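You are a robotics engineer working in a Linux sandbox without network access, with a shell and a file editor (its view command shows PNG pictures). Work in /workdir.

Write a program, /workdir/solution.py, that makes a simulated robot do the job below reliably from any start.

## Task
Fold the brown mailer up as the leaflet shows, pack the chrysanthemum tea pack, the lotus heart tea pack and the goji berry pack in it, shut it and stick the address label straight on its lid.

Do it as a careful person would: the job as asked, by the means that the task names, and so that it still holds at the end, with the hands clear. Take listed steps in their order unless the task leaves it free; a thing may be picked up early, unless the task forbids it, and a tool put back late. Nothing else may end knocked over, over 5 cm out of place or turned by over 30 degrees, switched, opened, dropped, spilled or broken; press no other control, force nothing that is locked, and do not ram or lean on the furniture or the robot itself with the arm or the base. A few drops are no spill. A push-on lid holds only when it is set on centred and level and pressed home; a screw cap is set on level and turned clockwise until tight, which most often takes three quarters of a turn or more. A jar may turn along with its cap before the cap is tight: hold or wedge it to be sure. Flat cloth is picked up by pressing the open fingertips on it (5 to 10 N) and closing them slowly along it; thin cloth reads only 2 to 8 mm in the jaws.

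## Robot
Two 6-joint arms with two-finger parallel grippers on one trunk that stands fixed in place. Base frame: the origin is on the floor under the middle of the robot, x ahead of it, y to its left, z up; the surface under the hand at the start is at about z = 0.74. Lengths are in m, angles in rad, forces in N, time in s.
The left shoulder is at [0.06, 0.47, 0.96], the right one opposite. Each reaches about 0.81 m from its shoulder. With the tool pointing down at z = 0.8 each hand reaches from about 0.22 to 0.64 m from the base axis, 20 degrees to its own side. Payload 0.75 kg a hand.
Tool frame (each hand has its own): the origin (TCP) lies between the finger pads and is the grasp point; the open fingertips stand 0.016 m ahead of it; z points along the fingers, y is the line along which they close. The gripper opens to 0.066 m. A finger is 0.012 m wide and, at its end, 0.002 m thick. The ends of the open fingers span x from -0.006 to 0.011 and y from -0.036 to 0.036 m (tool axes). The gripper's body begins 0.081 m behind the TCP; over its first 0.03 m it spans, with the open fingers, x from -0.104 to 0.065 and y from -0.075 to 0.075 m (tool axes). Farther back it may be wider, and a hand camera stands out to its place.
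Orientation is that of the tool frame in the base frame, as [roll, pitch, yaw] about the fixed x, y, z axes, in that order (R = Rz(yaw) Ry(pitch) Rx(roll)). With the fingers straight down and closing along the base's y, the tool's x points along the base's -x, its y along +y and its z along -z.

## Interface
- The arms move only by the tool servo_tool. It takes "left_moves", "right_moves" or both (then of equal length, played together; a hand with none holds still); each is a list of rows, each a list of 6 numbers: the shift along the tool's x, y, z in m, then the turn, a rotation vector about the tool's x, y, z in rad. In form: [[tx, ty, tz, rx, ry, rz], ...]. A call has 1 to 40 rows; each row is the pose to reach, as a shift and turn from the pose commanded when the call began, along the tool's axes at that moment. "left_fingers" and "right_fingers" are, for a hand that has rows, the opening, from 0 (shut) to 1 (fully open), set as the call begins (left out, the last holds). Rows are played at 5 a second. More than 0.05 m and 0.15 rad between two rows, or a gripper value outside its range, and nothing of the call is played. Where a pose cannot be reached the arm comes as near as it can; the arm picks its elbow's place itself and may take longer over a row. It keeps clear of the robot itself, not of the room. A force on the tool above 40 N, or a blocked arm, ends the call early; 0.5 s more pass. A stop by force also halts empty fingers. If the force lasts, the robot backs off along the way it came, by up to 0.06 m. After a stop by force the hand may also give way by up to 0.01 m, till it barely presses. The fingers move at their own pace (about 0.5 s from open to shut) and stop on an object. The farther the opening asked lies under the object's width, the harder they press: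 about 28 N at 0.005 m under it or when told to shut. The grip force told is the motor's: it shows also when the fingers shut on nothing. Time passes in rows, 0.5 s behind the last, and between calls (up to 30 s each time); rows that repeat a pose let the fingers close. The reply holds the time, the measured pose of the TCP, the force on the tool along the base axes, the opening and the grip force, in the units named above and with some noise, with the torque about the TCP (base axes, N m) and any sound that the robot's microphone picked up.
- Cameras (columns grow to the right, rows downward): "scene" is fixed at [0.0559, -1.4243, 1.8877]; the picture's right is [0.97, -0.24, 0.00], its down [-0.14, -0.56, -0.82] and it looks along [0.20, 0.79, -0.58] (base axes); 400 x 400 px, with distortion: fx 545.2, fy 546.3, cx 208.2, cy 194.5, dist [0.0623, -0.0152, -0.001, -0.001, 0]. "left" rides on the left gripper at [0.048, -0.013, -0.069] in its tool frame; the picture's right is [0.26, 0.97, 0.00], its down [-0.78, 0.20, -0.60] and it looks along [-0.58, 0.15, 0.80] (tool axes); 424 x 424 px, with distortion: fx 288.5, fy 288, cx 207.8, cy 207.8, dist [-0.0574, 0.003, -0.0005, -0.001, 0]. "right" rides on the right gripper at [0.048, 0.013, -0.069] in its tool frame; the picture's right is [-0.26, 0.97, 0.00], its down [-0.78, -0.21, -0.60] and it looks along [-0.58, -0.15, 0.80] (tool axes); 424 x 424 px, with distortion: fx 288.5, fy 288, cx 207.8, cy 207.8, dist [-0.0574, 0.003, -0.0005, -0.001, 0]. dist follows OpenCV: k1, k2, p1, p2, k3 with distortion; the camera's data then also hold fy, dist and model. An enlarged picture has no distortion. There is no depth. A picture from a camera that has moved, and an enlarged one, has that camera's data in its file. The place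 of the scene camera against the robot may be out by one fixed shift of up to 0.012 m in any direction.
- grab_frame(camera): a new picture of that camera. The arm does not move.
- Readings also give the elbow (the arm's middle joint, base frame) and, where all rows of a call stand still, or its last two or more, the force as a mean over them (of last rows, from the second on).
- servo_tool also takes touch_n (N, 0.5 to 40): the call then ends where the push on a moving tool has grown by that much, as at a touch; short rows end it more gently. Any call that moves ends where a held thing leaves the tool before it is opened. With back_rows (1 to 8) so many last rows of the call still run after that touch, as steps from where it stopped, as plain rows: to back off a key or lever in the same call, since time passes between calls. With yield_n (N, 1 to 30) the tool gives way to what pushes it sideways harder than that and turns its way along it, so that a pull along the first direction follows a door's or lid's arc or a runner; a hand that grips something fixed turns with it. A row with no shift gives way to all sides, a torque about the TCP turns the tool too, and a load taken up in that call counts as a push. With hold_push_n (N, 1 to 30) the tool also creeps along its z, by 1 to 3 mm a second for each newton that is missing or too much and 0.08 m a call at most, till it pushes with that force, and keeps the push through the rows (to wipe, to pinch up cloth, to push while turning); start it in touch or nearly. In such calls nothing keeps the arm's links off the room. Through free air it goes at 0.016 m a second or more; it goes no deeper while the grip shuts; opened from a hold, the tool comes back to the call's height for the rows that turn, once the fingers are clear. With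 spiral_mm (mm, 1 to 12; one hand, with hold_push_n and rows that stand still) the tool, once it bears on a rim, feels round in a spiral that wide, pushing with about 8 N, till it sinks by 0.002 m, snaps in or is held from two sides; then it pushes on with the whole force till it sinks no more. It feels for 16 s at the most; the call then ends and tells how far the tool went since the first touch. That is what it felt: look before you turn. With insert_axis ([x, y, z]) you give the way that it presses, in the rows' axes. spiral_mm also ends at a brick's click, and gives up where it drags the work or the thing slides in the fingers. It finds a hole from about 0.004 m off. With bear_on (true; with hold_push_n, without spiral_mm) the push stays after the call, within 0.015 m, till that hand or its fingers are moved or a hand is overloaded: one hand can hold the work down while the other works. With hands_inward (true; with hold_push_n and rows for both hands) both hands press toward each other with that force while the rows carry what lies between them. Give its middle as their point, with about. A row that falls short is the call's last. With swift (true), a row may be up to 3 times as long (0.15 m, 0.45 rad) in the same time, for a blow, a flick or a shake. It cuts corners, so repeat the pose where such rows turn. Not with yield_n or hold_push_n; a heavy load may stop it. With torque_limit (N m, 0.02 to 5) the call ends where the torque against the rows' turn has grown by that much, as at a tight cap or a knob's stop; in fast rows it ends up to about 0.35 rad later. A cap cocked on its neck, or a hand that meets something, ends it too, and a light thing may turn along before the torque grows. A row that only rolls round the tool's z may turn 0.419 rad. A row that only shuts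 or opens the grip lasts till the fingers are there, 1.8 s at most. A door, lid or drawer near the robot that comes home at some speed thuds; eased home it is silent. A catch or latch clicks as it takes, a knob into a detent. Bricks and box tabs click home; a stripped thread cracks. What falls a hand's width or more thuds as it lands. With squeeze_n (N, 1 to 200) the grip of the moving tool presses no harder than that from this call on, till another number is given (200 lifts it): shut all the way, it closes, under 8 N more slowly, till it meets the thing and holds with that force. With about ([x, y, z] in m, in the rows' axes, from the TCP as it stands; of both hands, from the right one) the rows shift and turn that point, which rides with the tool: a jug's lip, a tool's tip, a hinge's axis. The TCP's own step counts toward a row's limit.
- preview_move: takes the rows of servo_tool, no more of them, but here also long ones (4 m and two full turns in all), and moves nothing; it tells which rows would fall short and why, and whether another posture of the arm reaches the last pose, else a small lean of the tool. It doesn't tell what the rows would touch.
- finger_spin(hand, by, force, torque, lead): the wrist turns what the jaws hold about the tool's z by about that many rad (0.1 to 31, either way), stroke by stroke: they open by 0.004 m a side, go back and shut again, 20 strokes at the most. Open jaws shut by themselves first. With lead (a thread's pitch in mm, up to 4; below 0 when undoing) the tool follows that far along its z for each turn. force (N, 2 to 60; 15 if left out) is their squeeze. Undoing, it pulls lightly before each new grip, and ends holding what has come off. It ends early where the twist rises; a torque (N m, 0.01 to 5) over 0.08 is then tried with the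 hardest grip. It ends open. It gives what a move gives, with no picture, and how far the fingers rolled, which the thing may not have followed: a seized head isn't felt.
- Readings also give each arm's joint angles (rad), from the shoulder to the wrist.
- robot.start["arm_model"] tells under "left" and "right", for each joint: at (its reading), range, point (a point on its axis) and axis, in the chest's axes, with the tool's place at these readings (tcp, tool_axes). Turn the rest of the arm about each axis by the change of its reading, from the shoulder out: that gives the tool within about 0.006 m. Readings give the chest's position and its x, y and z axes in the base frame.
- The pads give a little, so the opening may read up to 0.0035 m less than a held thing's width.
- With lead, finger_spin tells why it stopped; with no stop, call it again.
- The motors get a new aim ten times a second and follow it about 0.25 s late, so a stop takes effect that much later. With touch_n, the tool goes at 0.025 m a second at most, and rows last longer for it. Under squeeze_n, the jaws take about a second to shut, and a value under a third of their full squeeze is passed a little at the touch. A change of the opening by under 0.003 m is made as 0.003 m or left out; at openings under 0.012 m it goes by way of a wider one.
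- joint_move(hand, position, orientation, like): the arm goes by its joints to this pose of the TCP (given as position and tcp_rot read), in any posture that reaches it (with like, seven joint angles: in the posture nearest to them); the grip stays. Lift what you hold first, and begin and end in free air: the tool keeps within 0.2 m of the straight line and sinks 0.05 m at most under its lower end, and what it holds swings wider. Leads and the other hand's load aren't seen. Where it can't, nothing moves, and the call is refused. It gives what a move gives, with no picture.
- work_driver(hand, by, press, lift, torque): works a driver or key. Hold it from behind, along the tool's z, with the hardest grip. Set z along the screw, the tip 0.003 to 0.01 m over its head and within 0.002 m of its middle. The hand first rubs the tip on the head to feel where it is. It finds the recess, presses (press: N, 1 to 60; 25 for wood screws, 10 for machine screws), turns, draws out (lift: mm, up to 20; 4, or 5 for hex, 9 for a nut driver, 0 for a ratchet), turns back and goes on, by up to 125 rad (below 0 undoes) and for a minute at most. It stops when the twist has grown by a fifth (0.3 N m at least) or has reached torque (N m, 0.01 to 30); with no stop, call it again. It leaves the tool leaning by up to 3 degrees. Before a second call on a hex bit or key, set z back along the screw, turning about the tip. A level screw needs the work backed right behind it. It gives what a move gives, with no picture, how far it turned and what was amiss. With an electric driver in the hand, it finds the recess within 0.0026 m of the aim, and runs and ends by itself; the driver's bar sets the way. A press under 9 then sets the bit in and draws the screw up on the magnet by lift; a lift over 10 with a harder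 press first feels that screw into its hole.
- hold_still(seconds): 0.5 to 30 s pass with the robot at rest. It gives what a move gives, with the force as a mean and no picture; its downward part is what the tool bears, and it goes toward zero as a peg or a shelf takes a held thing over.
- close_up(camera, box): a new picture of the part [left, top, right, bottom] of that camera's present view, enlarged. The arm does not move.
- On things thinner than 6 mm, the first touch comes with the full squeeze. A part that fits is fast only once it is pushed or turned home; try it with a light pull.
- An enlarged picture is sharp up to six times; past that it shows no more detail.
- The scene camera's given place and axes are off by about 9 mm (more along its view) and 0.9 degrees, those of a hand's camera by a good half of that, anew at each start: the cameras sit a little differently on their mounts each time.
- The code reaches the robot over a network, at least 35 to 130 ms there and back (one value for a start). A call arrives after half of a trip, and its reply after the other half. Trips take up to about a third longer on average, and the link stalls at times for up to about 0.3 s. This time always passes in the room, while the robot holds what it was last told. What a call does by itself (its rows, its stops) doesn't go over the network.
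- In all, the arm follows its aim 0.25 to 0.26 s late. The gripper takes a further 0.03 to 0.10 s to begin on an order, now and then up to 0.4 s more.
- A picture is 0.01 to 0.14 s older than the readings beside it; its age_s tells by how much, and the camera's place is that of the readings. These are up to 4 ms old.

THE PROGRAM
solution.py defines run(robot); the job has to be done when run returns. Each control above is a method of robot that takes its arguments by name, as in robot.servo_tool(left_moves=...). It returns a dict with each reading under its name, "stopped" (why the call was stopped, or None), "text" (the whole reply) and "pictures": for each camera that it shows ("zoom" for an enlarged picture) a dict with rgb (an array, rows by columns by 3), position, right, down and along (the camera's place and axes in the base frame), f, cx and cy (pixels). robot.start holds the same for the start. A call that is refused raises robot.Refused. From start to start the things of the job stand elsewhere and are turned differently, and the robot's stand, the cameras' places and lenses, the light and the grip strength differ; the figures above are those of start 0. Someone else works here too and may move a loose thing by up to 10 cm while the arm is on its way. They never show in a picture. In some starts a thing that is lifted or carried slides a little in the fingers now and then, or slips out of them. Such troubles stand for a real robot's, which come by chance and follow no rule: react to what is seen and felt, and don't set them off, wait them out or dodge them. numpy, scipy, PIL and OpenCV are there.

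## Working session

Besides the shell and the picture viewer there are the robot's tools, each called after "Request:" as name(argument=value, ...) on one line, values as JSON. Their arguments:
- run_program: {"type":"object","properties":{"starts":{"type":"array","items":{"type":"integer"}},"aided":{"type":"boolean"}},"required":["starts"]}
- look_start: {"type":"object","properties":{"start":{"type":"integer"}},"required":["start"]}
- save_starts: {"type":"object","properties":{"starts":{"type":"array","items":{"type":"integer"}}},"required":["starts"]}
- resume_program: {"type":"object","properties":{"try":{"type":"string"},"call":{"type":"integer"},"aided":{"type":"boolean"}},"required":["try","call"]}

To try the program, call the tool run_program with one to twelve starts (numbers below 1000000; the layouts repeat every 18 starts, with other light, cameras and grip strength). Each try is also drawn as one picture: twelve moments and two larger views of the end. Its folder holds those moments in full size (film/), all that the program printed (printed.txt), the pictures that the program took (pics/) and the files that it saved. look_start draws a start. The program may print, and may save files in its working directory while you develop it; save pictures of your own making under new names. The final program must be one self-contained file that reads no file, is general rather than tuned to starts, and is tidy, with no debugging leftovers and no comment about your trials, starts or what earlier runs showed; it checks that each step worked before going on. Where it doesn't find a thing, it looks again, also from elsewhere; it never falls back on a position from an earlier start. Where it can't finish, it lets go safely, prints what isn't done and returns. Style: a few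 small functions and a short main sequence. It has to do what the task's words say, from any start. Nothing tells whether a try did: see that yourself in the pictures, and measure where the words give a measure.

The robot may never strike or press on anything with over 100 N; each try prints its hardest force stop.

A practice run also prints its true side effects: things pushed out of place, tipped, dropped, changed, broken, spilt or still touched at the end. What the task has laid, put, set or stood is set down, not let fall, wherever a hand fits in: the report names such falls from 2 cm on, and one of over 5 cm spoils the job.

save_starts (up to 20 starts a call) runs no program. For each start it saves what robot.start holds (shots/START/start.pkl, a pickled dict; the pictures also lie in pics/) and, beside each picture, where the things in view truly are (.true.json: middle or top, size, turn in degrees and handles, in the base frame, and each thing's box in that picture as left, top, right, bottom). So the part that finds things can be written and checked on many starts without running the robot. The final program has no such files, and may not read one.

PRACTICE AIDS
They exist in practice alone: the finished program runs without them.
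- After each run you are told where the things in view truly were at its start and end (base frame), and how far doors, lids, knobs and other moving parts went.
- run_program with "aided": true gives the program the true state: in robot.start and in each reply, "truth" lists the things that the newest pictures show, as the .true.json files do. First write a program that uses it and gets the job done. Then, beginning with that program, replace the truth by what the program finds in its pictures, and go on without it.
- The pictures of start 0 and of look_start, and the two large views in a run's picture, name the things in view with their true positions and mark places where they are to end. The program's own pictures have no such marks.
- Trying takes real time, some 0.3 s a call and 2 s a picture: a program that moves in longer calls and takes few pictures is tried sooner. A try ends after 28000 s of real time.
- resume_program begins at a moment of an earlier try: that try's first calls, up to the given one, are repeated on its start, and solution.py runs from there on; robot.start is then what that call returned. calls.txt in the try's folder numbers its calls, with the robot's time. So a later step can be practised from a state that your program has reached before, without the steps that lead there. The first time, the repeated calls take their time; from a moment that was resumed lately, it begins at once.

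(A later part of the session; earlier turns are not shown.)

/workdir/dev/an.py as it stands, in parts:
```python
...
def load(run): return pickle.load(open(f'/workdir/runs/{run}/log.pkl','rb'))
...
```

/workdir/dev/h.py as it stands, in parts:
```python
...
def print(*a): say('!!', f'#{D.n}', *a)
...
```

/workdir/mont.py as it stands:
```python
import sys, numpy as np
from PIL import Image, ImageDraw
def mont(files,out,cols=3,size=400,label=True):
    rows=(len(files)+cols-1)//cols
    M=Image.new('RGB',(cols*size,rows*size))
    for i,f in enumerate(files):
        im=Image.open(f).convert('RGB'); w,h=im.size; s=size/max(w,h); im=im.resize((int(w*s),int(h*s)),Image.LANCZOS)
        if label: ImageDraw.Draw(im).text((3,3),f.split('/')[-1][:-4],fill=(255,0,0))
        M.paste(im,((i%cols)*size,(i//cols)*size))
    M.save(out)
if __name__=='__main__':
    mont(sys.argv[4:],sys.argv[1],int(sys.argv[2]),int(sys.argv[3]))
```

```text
truly, at the start (base frame, m): brown mailer middle [0.311, -0.026, 0.741], turned -106.0 degrees; chrysanthemum tea pack middle [0.526, 0.383, 0.756], turned 103.0 degrees; brown mailer inside top [0.315, -0.027, 0.743], turned -106.0 degrees; lotus heart tea pack middle [0.44, 0.367, 0.756], turned 96.0 degrees; goji berry pack middle [0.353, 0.352, 0.756], turned 102.0 degrees; address label middle [0.331, -0.409, 0.815], turned -109.0 degrees; tea board middle [0.44, 0.367, 0.744], turned 100.0 degrees; brown mailer left inner wall middle [0.365, 0.169, 0.742], turned to -0.0 degrees (shut 90.0, open 0.0); brown mailer front wall middle [0.223, -0.001, 0.741], turned to 0.0 degrees (shut 90.0, open 0.0); brown mailer left wall top middle [0.356, 0.135, 0.742], turned to -0.0 degrees (shut 90.0, open 0.0); brown mailer back wall middle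 [0.4, -0.05, 0.741], turned to -0.0 degrees (shut 90.0, open 0.0); brown mailer right outer wall middle [0.276, -0.152, 0.741], turned to 0.0 degrees (shut 90.0, open 0.0); brown mailer left outer wall middle [0.346, 0.101, 0.741], turned to 0.0 degrees (shut 90.0, open 0.0); brown mailer right front ear middle [0.192, -0.118, 0.741], turned to -0.0 degrees (shut 90.0, open 0.0); brown mailer left front ear middle [0.257, 0.115, 0.741], turned to -0.0 degrees (shut 90.0, open 0.0); brown mailer right back ear middle [0.366, -0.167, 0.741], turned to 0.0 degrees (shut 90.0, open 0.0)
truly, at the end (base frame, m): address label middle [0.333, -0.031, 0.806], turned -91.0 degrees; brown mailer right wall top middle [0.328, -0.108, 0.806], turned to 90.9 degrees (shut 90.0, open 0.0); brown mailer left wall top middle [0.332, 0.082, 0.806], turned to 91.5 degrees (shut 90.0, open 0.0); brown mailer right lid wing middle [0.329, -0.1, 0.78], turned to 90.0 degrees (shut 90.0, open 0.0); brown mailer right outer wall middle [0.327, -0.112, 0.774], turned to 89.6 degrees (shut 90.0, open 0.0); brown mailer left lid wing middle [0.333, 0.074, 0.78], turned to 89.1 degrees (shut 90.0, open 0.0); brown mailer left outer wall middle [0.332, 0.085, 0.774], turned to 89.6 degrees (shut 90.0, open 0.0); brown mailer right inner wall middle [0.328, -0.105, 0.774], turned to 88.5 degrees (shut 90.0, open 0.0); brown mailer left inner wall middle [0.332, 0.078, 0.774], turned to 87.8 degrees (shut 90.0, open 0.0); brown mailer lid middle [0.33, -0.013, 0.804], turned to 91.5 degrees (shut 90.0, open 0.0); brown mailer front wall middle [0.27, -0.012, 0.774], turned to 89.4 degrees (shut 90.0, open 0.0); brown mailer tuck flap middle [0.273, -0.012, 0.773], turned to 88.1 degrees (shut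 90.0, open 0.0); brown mailer back wall middle [0.388, -0.014, 0.774], turned to 90.8 degrees (shut 90.0, open 0.0); label feeder middle [0.371, -0.417, 0.777], turned -110.0 degrees; tea board middle [0.44, 0.367, 0.744], turned 100.0 degrees
truly, parts that move: brown mailer left inner wall turns from 90 (shut) to 0 (open) degrees: -0 at the start, -0 to 109.2 on the way, 87.8 at the end; brown mailer front wall turns from 90 (shut) to 0 (open) degrees: 0 at the start, 0 to 145.6 on the way, 89.4 at the end; brown mailer left wall top turns from 90 (shut) to 0 (open) degrees: -0 at the start, -0.3 to 99.6 on the way, 91.5 at the end; brown mailer back wall turns from 90 (shut) to 0 (open) degrees: -0 at the start, -0 to 155.1 on the way, 90.8 at the end; brown mailer right outer wall turns from 90 (shut) to 0 (open) degrees: 0 at the start, 0 to 90.4 on the way, 89.6 at the end; brown mailer left outer wall turns from 90 (shut) to 0 (open) degrees: 0 at the start, -0.1 to 90.4 on the way, 89.6 at the end; brown mailer right front ear turns from 90 (shut) to 0 (open) degrees: -0 at the start, -25.2 to 152.6 on the way, 89.5 at the end; brown mailer left front ear turns from 90 (shut) to 0 (open) degrees: -0 at the start, -25.2 to 156.6 on the way, 89.5 at the end

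start 345: the program ran to its end; ended at 1065 s after 628 calls; force stops 0; side effects: none; picture: runs/103_start345/film.png
truly, at the start (base frame, m): brown mailer middle [0.328, -0.001, 0.741], turned -94.0 degrees; chrysanthemum tea pack middle [0.521, 0.203, 0.756], turned -4.0 degrees; brown mailer inside top [0.332, -0.001, 0.743], turned -94.0 degrees; lotus heart tea pack middle [0.532, 0.29, 0.756], turned -11.0 degrees; goji berry pack middle [0.543, 0.378, 0.756], turned -5.0 degrees; address label middle [0.382, -0.39, 0.815], turned -79.0 degrees; brown mailer left inner wall middle [0.34, 0.201, 0.742], turned to -0.0 degrees (shut 90.0, open 0.0); brown mailer left wall top middle [0.338, 0.165, 0.742], turned to -0.0 degrees (shut 90.0, open 0.0); brown mailer left outer wall middle [0.336, 0.13, 0.741], turned to 0.0 degrees (shut 90.0, open 0.0); brown mailer right outer wall middle [0.32, -0.132, 0.741], turned to 0.0 degrees (shut 90.0, open 0.0); brown mailer right back ear middle [0.41, -0.128, 0.741], turned to 0.0 degrees (shut 90.0, open 0.0); brown mailer right wall top middle [0.318, -0.168, 0.741], turned to -0.0 degrees (shut 90.0, open 0.0); brown mailer left front ear middle [0.245, 0.125, 0.741], turned to -0.0 degrees (shut 90.0, open 0.0); brown mailer left back ear middle [0.425, 0.114, 0.741], turned to 0.0 degrees (shut 90.0, open 0.0); brown mailer back wall middle [0.419, -0.007, 0.741], turned to -0.0 degrees (shut 90.0, open 0.0); brown mailer right front ear middle [0.23, -0.117, 0.741], turned to -0.0 degrees (shut 90.0, open 0.0)
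truly, at the end (base frame, m): address label middle [0.318, -0.024, 0.806], turned -88.0 degrees; brown mailer left wall top middle [0.312, 0.089, 0.806], turned to 91.4 degrees (shut 90.0, open 0.0); brown mailer right wall top middle [0.317, -0.102, 0.806], turned to 91.1 degrees (shut 90.0, open 0.0); brown mailer left outer wall middle [0.312, 0.092, 0.774], turned to 89.6 degrees (shut 90.0, open 0.0); brown mailer left lid wing middle [0.313, 0.08, 0.78], turned to 91.7 degrees (shut 90.0, open 0.0); brown mailer left inner wall middle [0.312, 0.085, 0.774], turned to 88.0 degrees (shut 90.0, open 0.0); brown mailer right lid wing middle [0.318, -0.093, 0.78], turned to 90.7 degrees (shut 90.0, open 0.0); brown mailer right outer wall middle [0.317, -0.105, 0.774], turned to 89.6 degrees (shut 90.0, open 0.0); brown mailer right inner wall middle [0.317, -0.098, 0.774], turned to 88.3 degrees (shut 90.0, open 0.0); brown mailer lid middle [0.315, -0.007, 0.804], turned to 91.3 degrees (shut 90.0, open 0.0); brown mailer front wall middle [0.255, -0.008, 0.774], turned to 89.3 degrees (shut 90.0, open 0.0); brown mailer tuck flap middle [0.258, -0.008, 0.773], turned to 88.3 degrees (shut 90.0, open 0.0); brown mailer back wall middle [0.373, -0.005, 0.774], turned to 91.0 degrees (shut 90.0, open 0.0); label feeder middle [0.421, -0.38, 0.777], turned -81.0 degrees; tea board middle [0.532, 0.29, 0.744], turned -7.0 degrees
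truly, parts that move: brown mailer left inner wall turns from 90 (shut) to 0 (open) degrees: -0 at the start, -0 to 109.5 on the way, 88 at the end; brown mailer left wall top turns from 90 (shut) to 0 (open) degrees: -0 at the start, -0.3 to 99.2 on the way, 91.4 at the end; brown mailer left outer wall turns from 90 (shut) to 0 (open) degrees: 0 at the start, -0.2 to 90.4 on the way, 89.6 at the end; brown mailer right outer wall turns from 90 (shut) to 0 (open) degrees: 0 at the start, 0 to 90.4 on the way, 89.6 at the end; brown mailer right back ear turns from 90 (shut) to 0 (open) degrees: 0 at the start, -34.4 to 162.3 on the way, 89.5 at the end; brown mailer right wall top turns from 90 (shut) to 0 (open) degrees: -0 at the start, -0.1 to 99.3 on the way, 91.1 at the end; brown mailer left front ear turns from 90 (shut) to 0 (open) degrees: -0 at the start, -27.9 to 154 on the way, 89.5 at the end; brown mailer left back ear turns from 90 (shut) to 0 (open) degrees: 0 at the start, -34.4 to 150.4 on the way, 89.5 at the end

start 346: the program ran to its end; ended at 1101 s after 625 calls; force stops 0; side effects: none; picture: runs/103_start346/film.png
truly, at the start (base frame, m): brown mailer middle [0.327, 0.01, 0.741], turned -65.0 degrees; chrysanthemum tea pack middle [0.428, 0.374, 0.756], turned -33.0 degrees; brown mailer inside top [0.331, 0.011, 0.743], turned -65.0 degrees; lotus heart tea pack middle [0.48, 0.445, 0.756], turned -40.0 degrees; goji berry pack middle [0.532, 0.516, 0.756], turned -34.0 degrees; address label middle [0.311, -0.344, 0.815], turned -85.0 degrees; brown mailer front wall middle [0.245, -0.029, 0.741], turned to 0.0 degrees (shut 90.0, open 0.0); brown mailer left front ear middle [0.194, 0.08, 0.741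], turned to -0.0 degrees (shut 90.0, open 0.0); brown mailer back wall middle [0.41, 0.049, 0.741], turned to -0.0 degrees (shut 90.0, open 0.0); brown mailer left outer wall middle [0.271, 0.128, 0.741], turned to 0.0 degrees (shut 90.0, open 0.0); brown mailer right front ear middle [0.298, -0.138, 0.741], turned to -0.0 degrees (shut 90.0, open 0.0); brown mailer right outer wall middle [0.384, -0.109, 0.741], turned to 0.0 degrees (shut 90.0, open 0.0); brown mailer left wall top middle [0.256, 0.16, 0.742], turned to -0.0 degrees (shut 90.0, open 0.0); brown mailer left back ear middle [0.357, 0.158, 0.741], turned to 0.0 degrees (shut 90.0, open 0.0); brown mailer right wall top middle [0.399, -0.141, 0.741], turned to -0.0 degrees (shut 90.0, open 0.0); brown mailer right back ear middle [0.461, -0.061, 0.741], turned to 0.0 degrees (shut 90.0, open 0.0)
truly, at the end (base frame, m): address label middle [0.323, -0.031, 0.806], turned -86.0 degrees; brown mailer left wall top middle [0.316, 0.082, 0.806], turned to 91.0 degrees (shut 90.0, open 0.0); brown mailer right wall top middle [0.328, -0.108, 0.806], turned to 91.4 degrees (shut 90.0, open 0.0); brown mailer left outer wall middle [0.316, 0.086, 0.774], turned to 89.6 degrees (shut 90.0, open 0.0); brown mailer left lid wing middle [0.318, 0.073, 0.78], turned to 92.3 degrees (shut 90.0, open 0.0); brown mailer left inner wall middle [0.317, 0.078, 0.774], turned to 88.3 degrees (shut 90.0, open 0.0); brown mailer right lid wing middle [0.328, -0.099, 0.78], turned to 90.3 degrees (shut 90.0, open 0.0); brown mailer right outer wall middle [0.328, -0.111, 0.774], turned to 89.6 degrees (shut 90.0, open 0.0); brown mailer right inner wall middle [0.328, -0.104, 0.774], turned to 87.9 degrees (shut 90.0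, open 0.0); brown mailer lid middle [0.323, -0.013, 0.804], turned to 91.4 degrees (shut 90.0, open 0.0); brown mailer front wall middle [0.263, -0.016, 0.774], turned to 89.3 degrees (shut 90.0, open 0.0); brown mailer tuck flap middle [0.266, -0.016, 0.773], turned to 88.2 degrees (shut 90.0, open 0.0); label feeder middle [0.352, -0.335, 0.777], turned -84.0 degrees; brown mailer back wall middle [0.381, -0.009, 0.774], turned to 90.9 degrees (shut 90.0, open 0.0); tea board middle [0.48, 0.445, 0.744], turned -36.0 degrees
truly, parts that move: brown mailer front wall turns from 90 (shut) to 0 (open) degrees: 0 at the start, 0 to 145.6 on the way, 89.3 at the end; brown mailer left front ear turns from 90 (shut) to 0 (open) degrees: -0 at the start, -25.1 to 155 on the way, 89.5 at the end; brown mailer back wall turns from 90 (shut) to 0 (open) degrees: -0 at the start, -0 to 157.6 on the way, 90.9 at the end; brown mailer left outer wall turns from 90 (shut) to 0 (open) degrees: 0 at the start, -0.1 to 90.4 on the way, 89.6 at the end; brown mailer right front ear turns from 90 (shut) to 0 (open) degrees: -0 at the start, -25.1 to 155.6 on the way, 89.5 at the end; brown mailer right outer wall turns from 90 (shut) to 0 (open) degrees: 0 at the start, 0 to 90.4 on the way, 89.6 at the end; brown mailer left wall top turns from 90 (shut) to 0 (open) degrees: -0 at the start, -0.4 to 99.4 on the way, 91 at the end; brown mailer left back ear turns from 90 (shut) to 0 (open) degrees: 0 at the start, -58.4 to 161.5 on the way, 89.5 at the end

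start 347: the program ran to its end; ended at 1061 s after 616 calls; force stops 0; side effects: none; picture: runs/103_start347/film.png
truly, at the start (base frame, m): brown mailer middle [0.277, -0.013, 0.741], turned -90.0 degrees; chrysanthemum tea pack middle [0.4, 0.431, 0.756], turned -137.0 degrees; brown mailer inside top [0.281, -0.013, 0.743], turned -90.0 degrees; lotus heart tea pack middle [0.457, 0.364, 0.756], turned -144.0 degrees; goji berry pack middle [0.514, 0.297, 0.756], turned -138.0 degrees; address label middle [0.308, -0.415, 0.815], turned -121.0 degrees; tea board middle [0.457, 0.364, 0.744], turned -140.0 degrees; brown mailer left inner wall middle [0.277, 0.189, 0.742], turned to -0.0 degrees (shut 90.0, open 0.0); brown mailer left back ear middle [0.367, 0.109, 0.741], turned to 0.0 degrees (shut 90.0, open 0.0); brown mailer left wall top middle [0.277, 0.154, 0.742], turned to -0.0 degrees (shut 90.0, open 0.0); brown mailer left lid wing middle [0.459, 0.099, 0.741], turned to 0.0 degrees (shut 90.0, open 0.0); brown mailer left outer wall middle [0.277, 0.118, 0.741], turned to 0.0 degrees (shut 90.0, open 0.0); brown mailer back wall middle [0.369, -0.012, 0.741], turned to -0.0 degrees (shut 90.0, open 0.0); brown mailer front wall middle [0.186, -0.013, 0.741], turned to 0.0 degrees (shut 90.0, open 0.0); brown mailer right outer wall middle [0.278, -0.144, 0.741], turned to 0.0 degrees (shut 90.0, open 0.0); brown mailer right back ear middle [0.368, -0.134, 0.741], turned to 0.0 degrees (shut 90.0, open 0.0)
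truly, at the end (base frame, m): address label middle [0.32, -0.025, 0.806], turned -90.0 degrees; brown mailer right wall top middle [0.32, -0.102, 0.806], turned to 91.4 degrees (shut 90.0, open 0.0); brown mailer left wall top middle [0.32, 0.088, 0.806], turned to 91.3 degrees (shut 90.0, open 0.0); brown mailer right outer wall middle [0.32, -0.105, 0.774], turned to 89.6 degrees (shut 90.0, open 0.0); brown mailer right lid wing middle [0.321, -0.093, 0.78], turned to 91.7 degrees (shut 90.0, open 0.0); brown mailer left outer wall middle [0.32, 0.092, 0.774], turned to 89.6 degrees (shut 90.0, open 0.0); brown mailer left lid wing middle [0.321, 0.079, 0.78], turned to 91.8 degrees (shut 90.0, open 0.0); brown mailer right inner wall middle [0.32, -0.098, 0.774], turned to 87.9 degrees (shut 90.0, open 0.0); brown mailer left inner wall middle [0.32, 0.085, 0.774], turned to 88.1 degrees (shut 90.0, open 0.0); brown mailer lid middle [0.321, -0.007, 0.804], turned to 91.4 degrees (shut 90.0, open 0.0); brown mailer front wall middle [0.261, -0.007, 0.774], turned to 89.4 degrees (shut 90.0, open 0.0); brown mailer tuck flap middle [0.264, -0.007, 0.773], turned to 88.2 degrees (shut 90.0, open 0.0); brown mailer back wall middle [0.379, -0.007, 0.774], turned to 90.9 degrees (shut 90.0, open 0.0); label feeder middle [0.345, -0.431, 0.777], turned -122.0 degrees; tea board middle [0.457, 0.364, 0.744], turned -140.0 degrees
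truly, parts that move: brown mailer left inner wall turns from 90 (shut) to 0 (open) degrees: -0 at the start, -0 to 109.1 on the way, 88.1 at the end; brown mailer left back ear turns from 90 (shut) to 0 (open) degrees: 0 at the start, -55.2 to 160.1 on the way, 89.5 at the end; brown mailer left wall top turns from 90 (shut) to 0 (open) degrees: -0 at the start, -0.3 to 99.3 on the way, 91.3 at the end; brown mailer left lid wing turns from 90 (shut) to 0 (open) degrees: 0 at the start, -0.1 to 158.1 on the way, 91.8 at the end; brown mailer left outer wall turns from 90 (shut) to 0 (open) degrees: 0 at the start, -0.1 to 90.4 on the way, 89.6 at the end; brown mailer back wall turns from 90 (shut) to 0 (open) degrees: -0 at the start, -0 to 156.5 on the way, 90.9 at the end; brown mailer front wall turns from 90 (shut) to 0 (open) degrees: 0 at the start, 0 to 146.5 on the way, 89.4 at the end; brown mailer right outer wall turns from 90 (shut) to 0 (open) degrees: 0 at the start, 0 to 90.4 on the way, 89.6 at the end
```

```bash
cd /workdir; cmp solution.py runs/103_start347/solution.py && echo same file; cat runs/103_start*/printed.txt | wc -c; python3 - <<'E'
import numpy as np, glob, json, sys
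sys.path.insert(0,'/workdir')
from mont import mont
from PIL import Image
R={336:((.317,-.021,-87),(.312,.09),(.32,-.101),(.317,-.005)),
337:((.325,-.019,-85),(.312,.095),(.329,-.094),(.321,.001)),
338:((.324,-.018,-86),(.319,.098),(.328,-.093),(.324,.002)),
339:((.327,-.009,-88),(.322,.104),(.327,-.087),(.325,.008)),
340:((.321,-.015,-84),(.308,.098),(.327,-.092),(.318,.003)),
341:((.322,-.006,-86),(.315,.108),(.327,-.082),(.322,.013)),
342:((.324,-.021,-86),(.315,.096),(.326,-.094),(.321,.001)),
343:((.318,-.033,-90),(.32,.08),(.318,-.11),(.32,-.015)),
344:((.333,-.031,-91),(.332,.082),(.328,-.108),(.33,-.013)),
345:((.318,-.024,-88),(.312,.089),(.317,-.102),(.315,-.007)),
346:((.323,-.031,-86),(.316,.082),(.328,-.108),(.323,-.013)),
347:((.32,-.025,-90),(.32,.088),(.32,-.102),(.321,-.007))}
A,B=[],[]
for s,(l,a,b,m) in R.items():
    d=np.array(b)-a; yaw=np.degrees(np.arctan2(d[1],d[0])); d/=np.linalg.norm(d); u=np.array([-d[1],d[0]]); o=np.array(l[:2])-m
    P=sorted(glob.glob(f'runs/103_start{s}/pics/*_left.png'))
    def inbox(p):
        j=json.load(open(p[:-3]+'json')); q=np.array(j['position']); 
        im=np.array(Image.open(p).convert('RGB')).astype(int); r,g,b_=np.moveaxis(im,2,0)
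        return abs(q[1]-m[1])<0.07 and q[2]>0.88 and ((r>1.9*g)&(r>90)&(g<1.4*b_+10)).sum()>150 and ((g>1.3*r)&(g>70)).sum()>150
    c=[p for p in P if inbox(p) and int(p.split('/')[-1][:3])>450]
    A.append(c[0] if c else P[-8]); B.append(P[-1])
    print(s, f'angle {l[2]-yaw:+.1f}  u {o@u*1000:+.0f}  v {-o@d*1000:+.0f}', [p[-12:-9] for p in c])
mont(A,'/tmp/a.png',4,300); mont(B,'/tmp/b.png',4,300)
E
```

```text
same file
0
336 angle +0.6  u -1  v -16 ['550', '553', '554']
337 angle -0.1  u +2  v -20 ['553', '556', '557']
338 angle +1.3  u -1  v -20 ['621', '624', '625']
339 angle +0.5  u +2  v -17 ['601', '604', '605']
340 angle +0.3  u +1  v -18 ['557', '560', '561']
341 angle +0.4  u -1  v -19 ['537', '540', '541']
342 angle +0.7  u +2  v -22 ['551', '554', '555']
343 angle +0.6  u -2  v -18 ['549', '552', '553']
344 angle +0.2  u +3  v -18 ['552', '555', '556']
345 angle +0.5  u +3  v -17 ['561', '565', '566']
346 angle +0.4  u -1  v -18 ['560', '563', '564']
347 angle +0.0  u -1  v -18 ['552', '555', '556']
```

View /tmp/a.png

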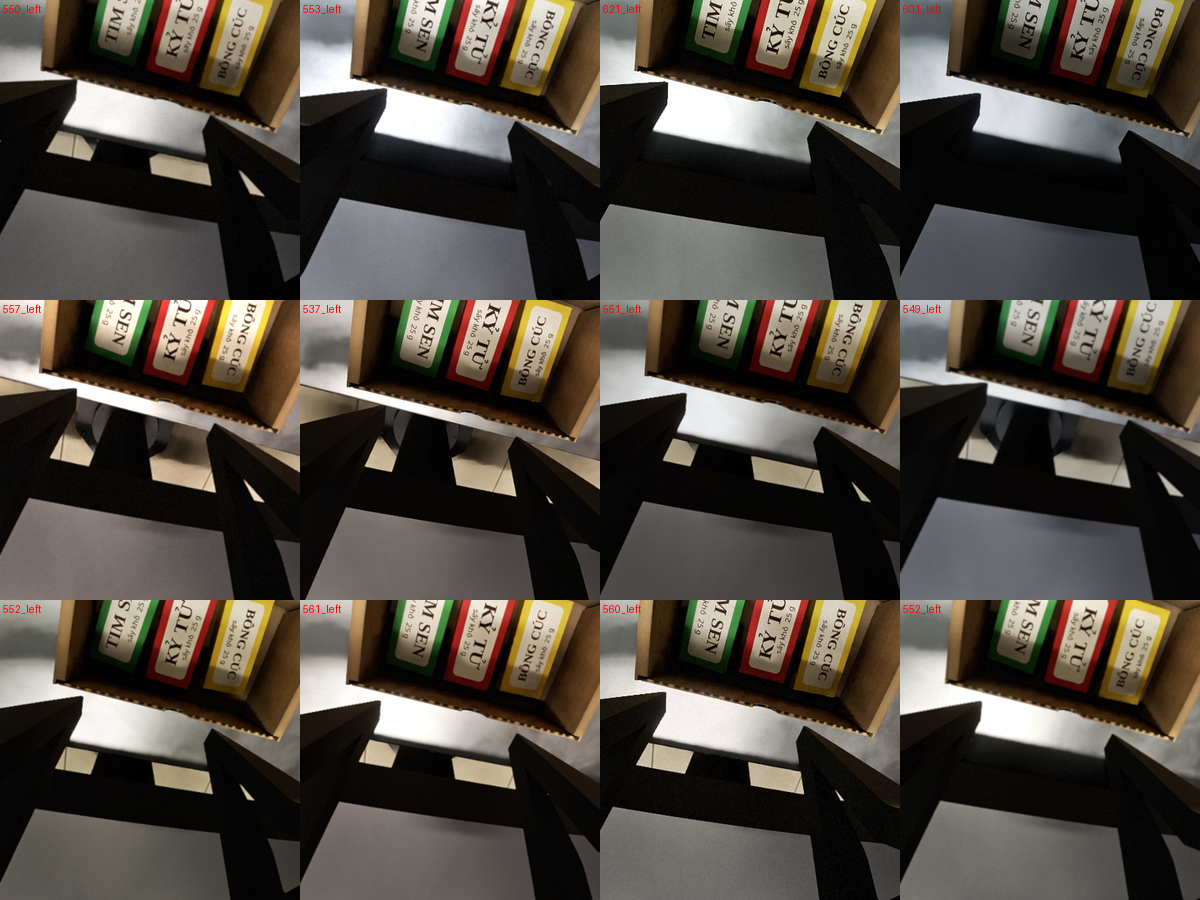

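View /tmp/b.png

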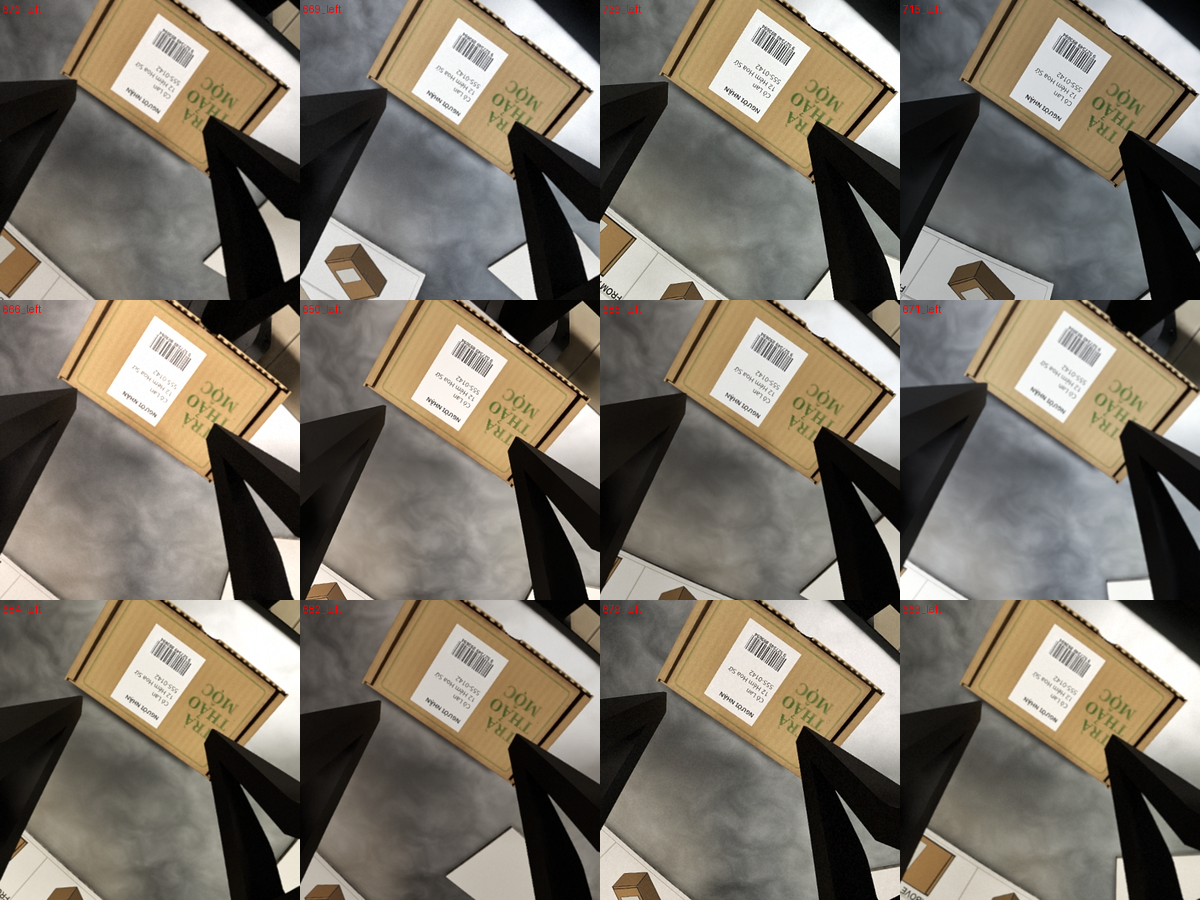

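```bash
cd /workdir && cmp solution.py /tmp/final103.py && echo same_as_run_103 && python3 -m py_compile solution.py && echo compiles && wc -l solution.py && (grep -nE "open\(|pickle|truth|imwrite|\.save\(" solution.py || echo "no file access, no truth")
```

```text
same_as_run_103
compiles
1888 solution.py
no file access, no truth
```

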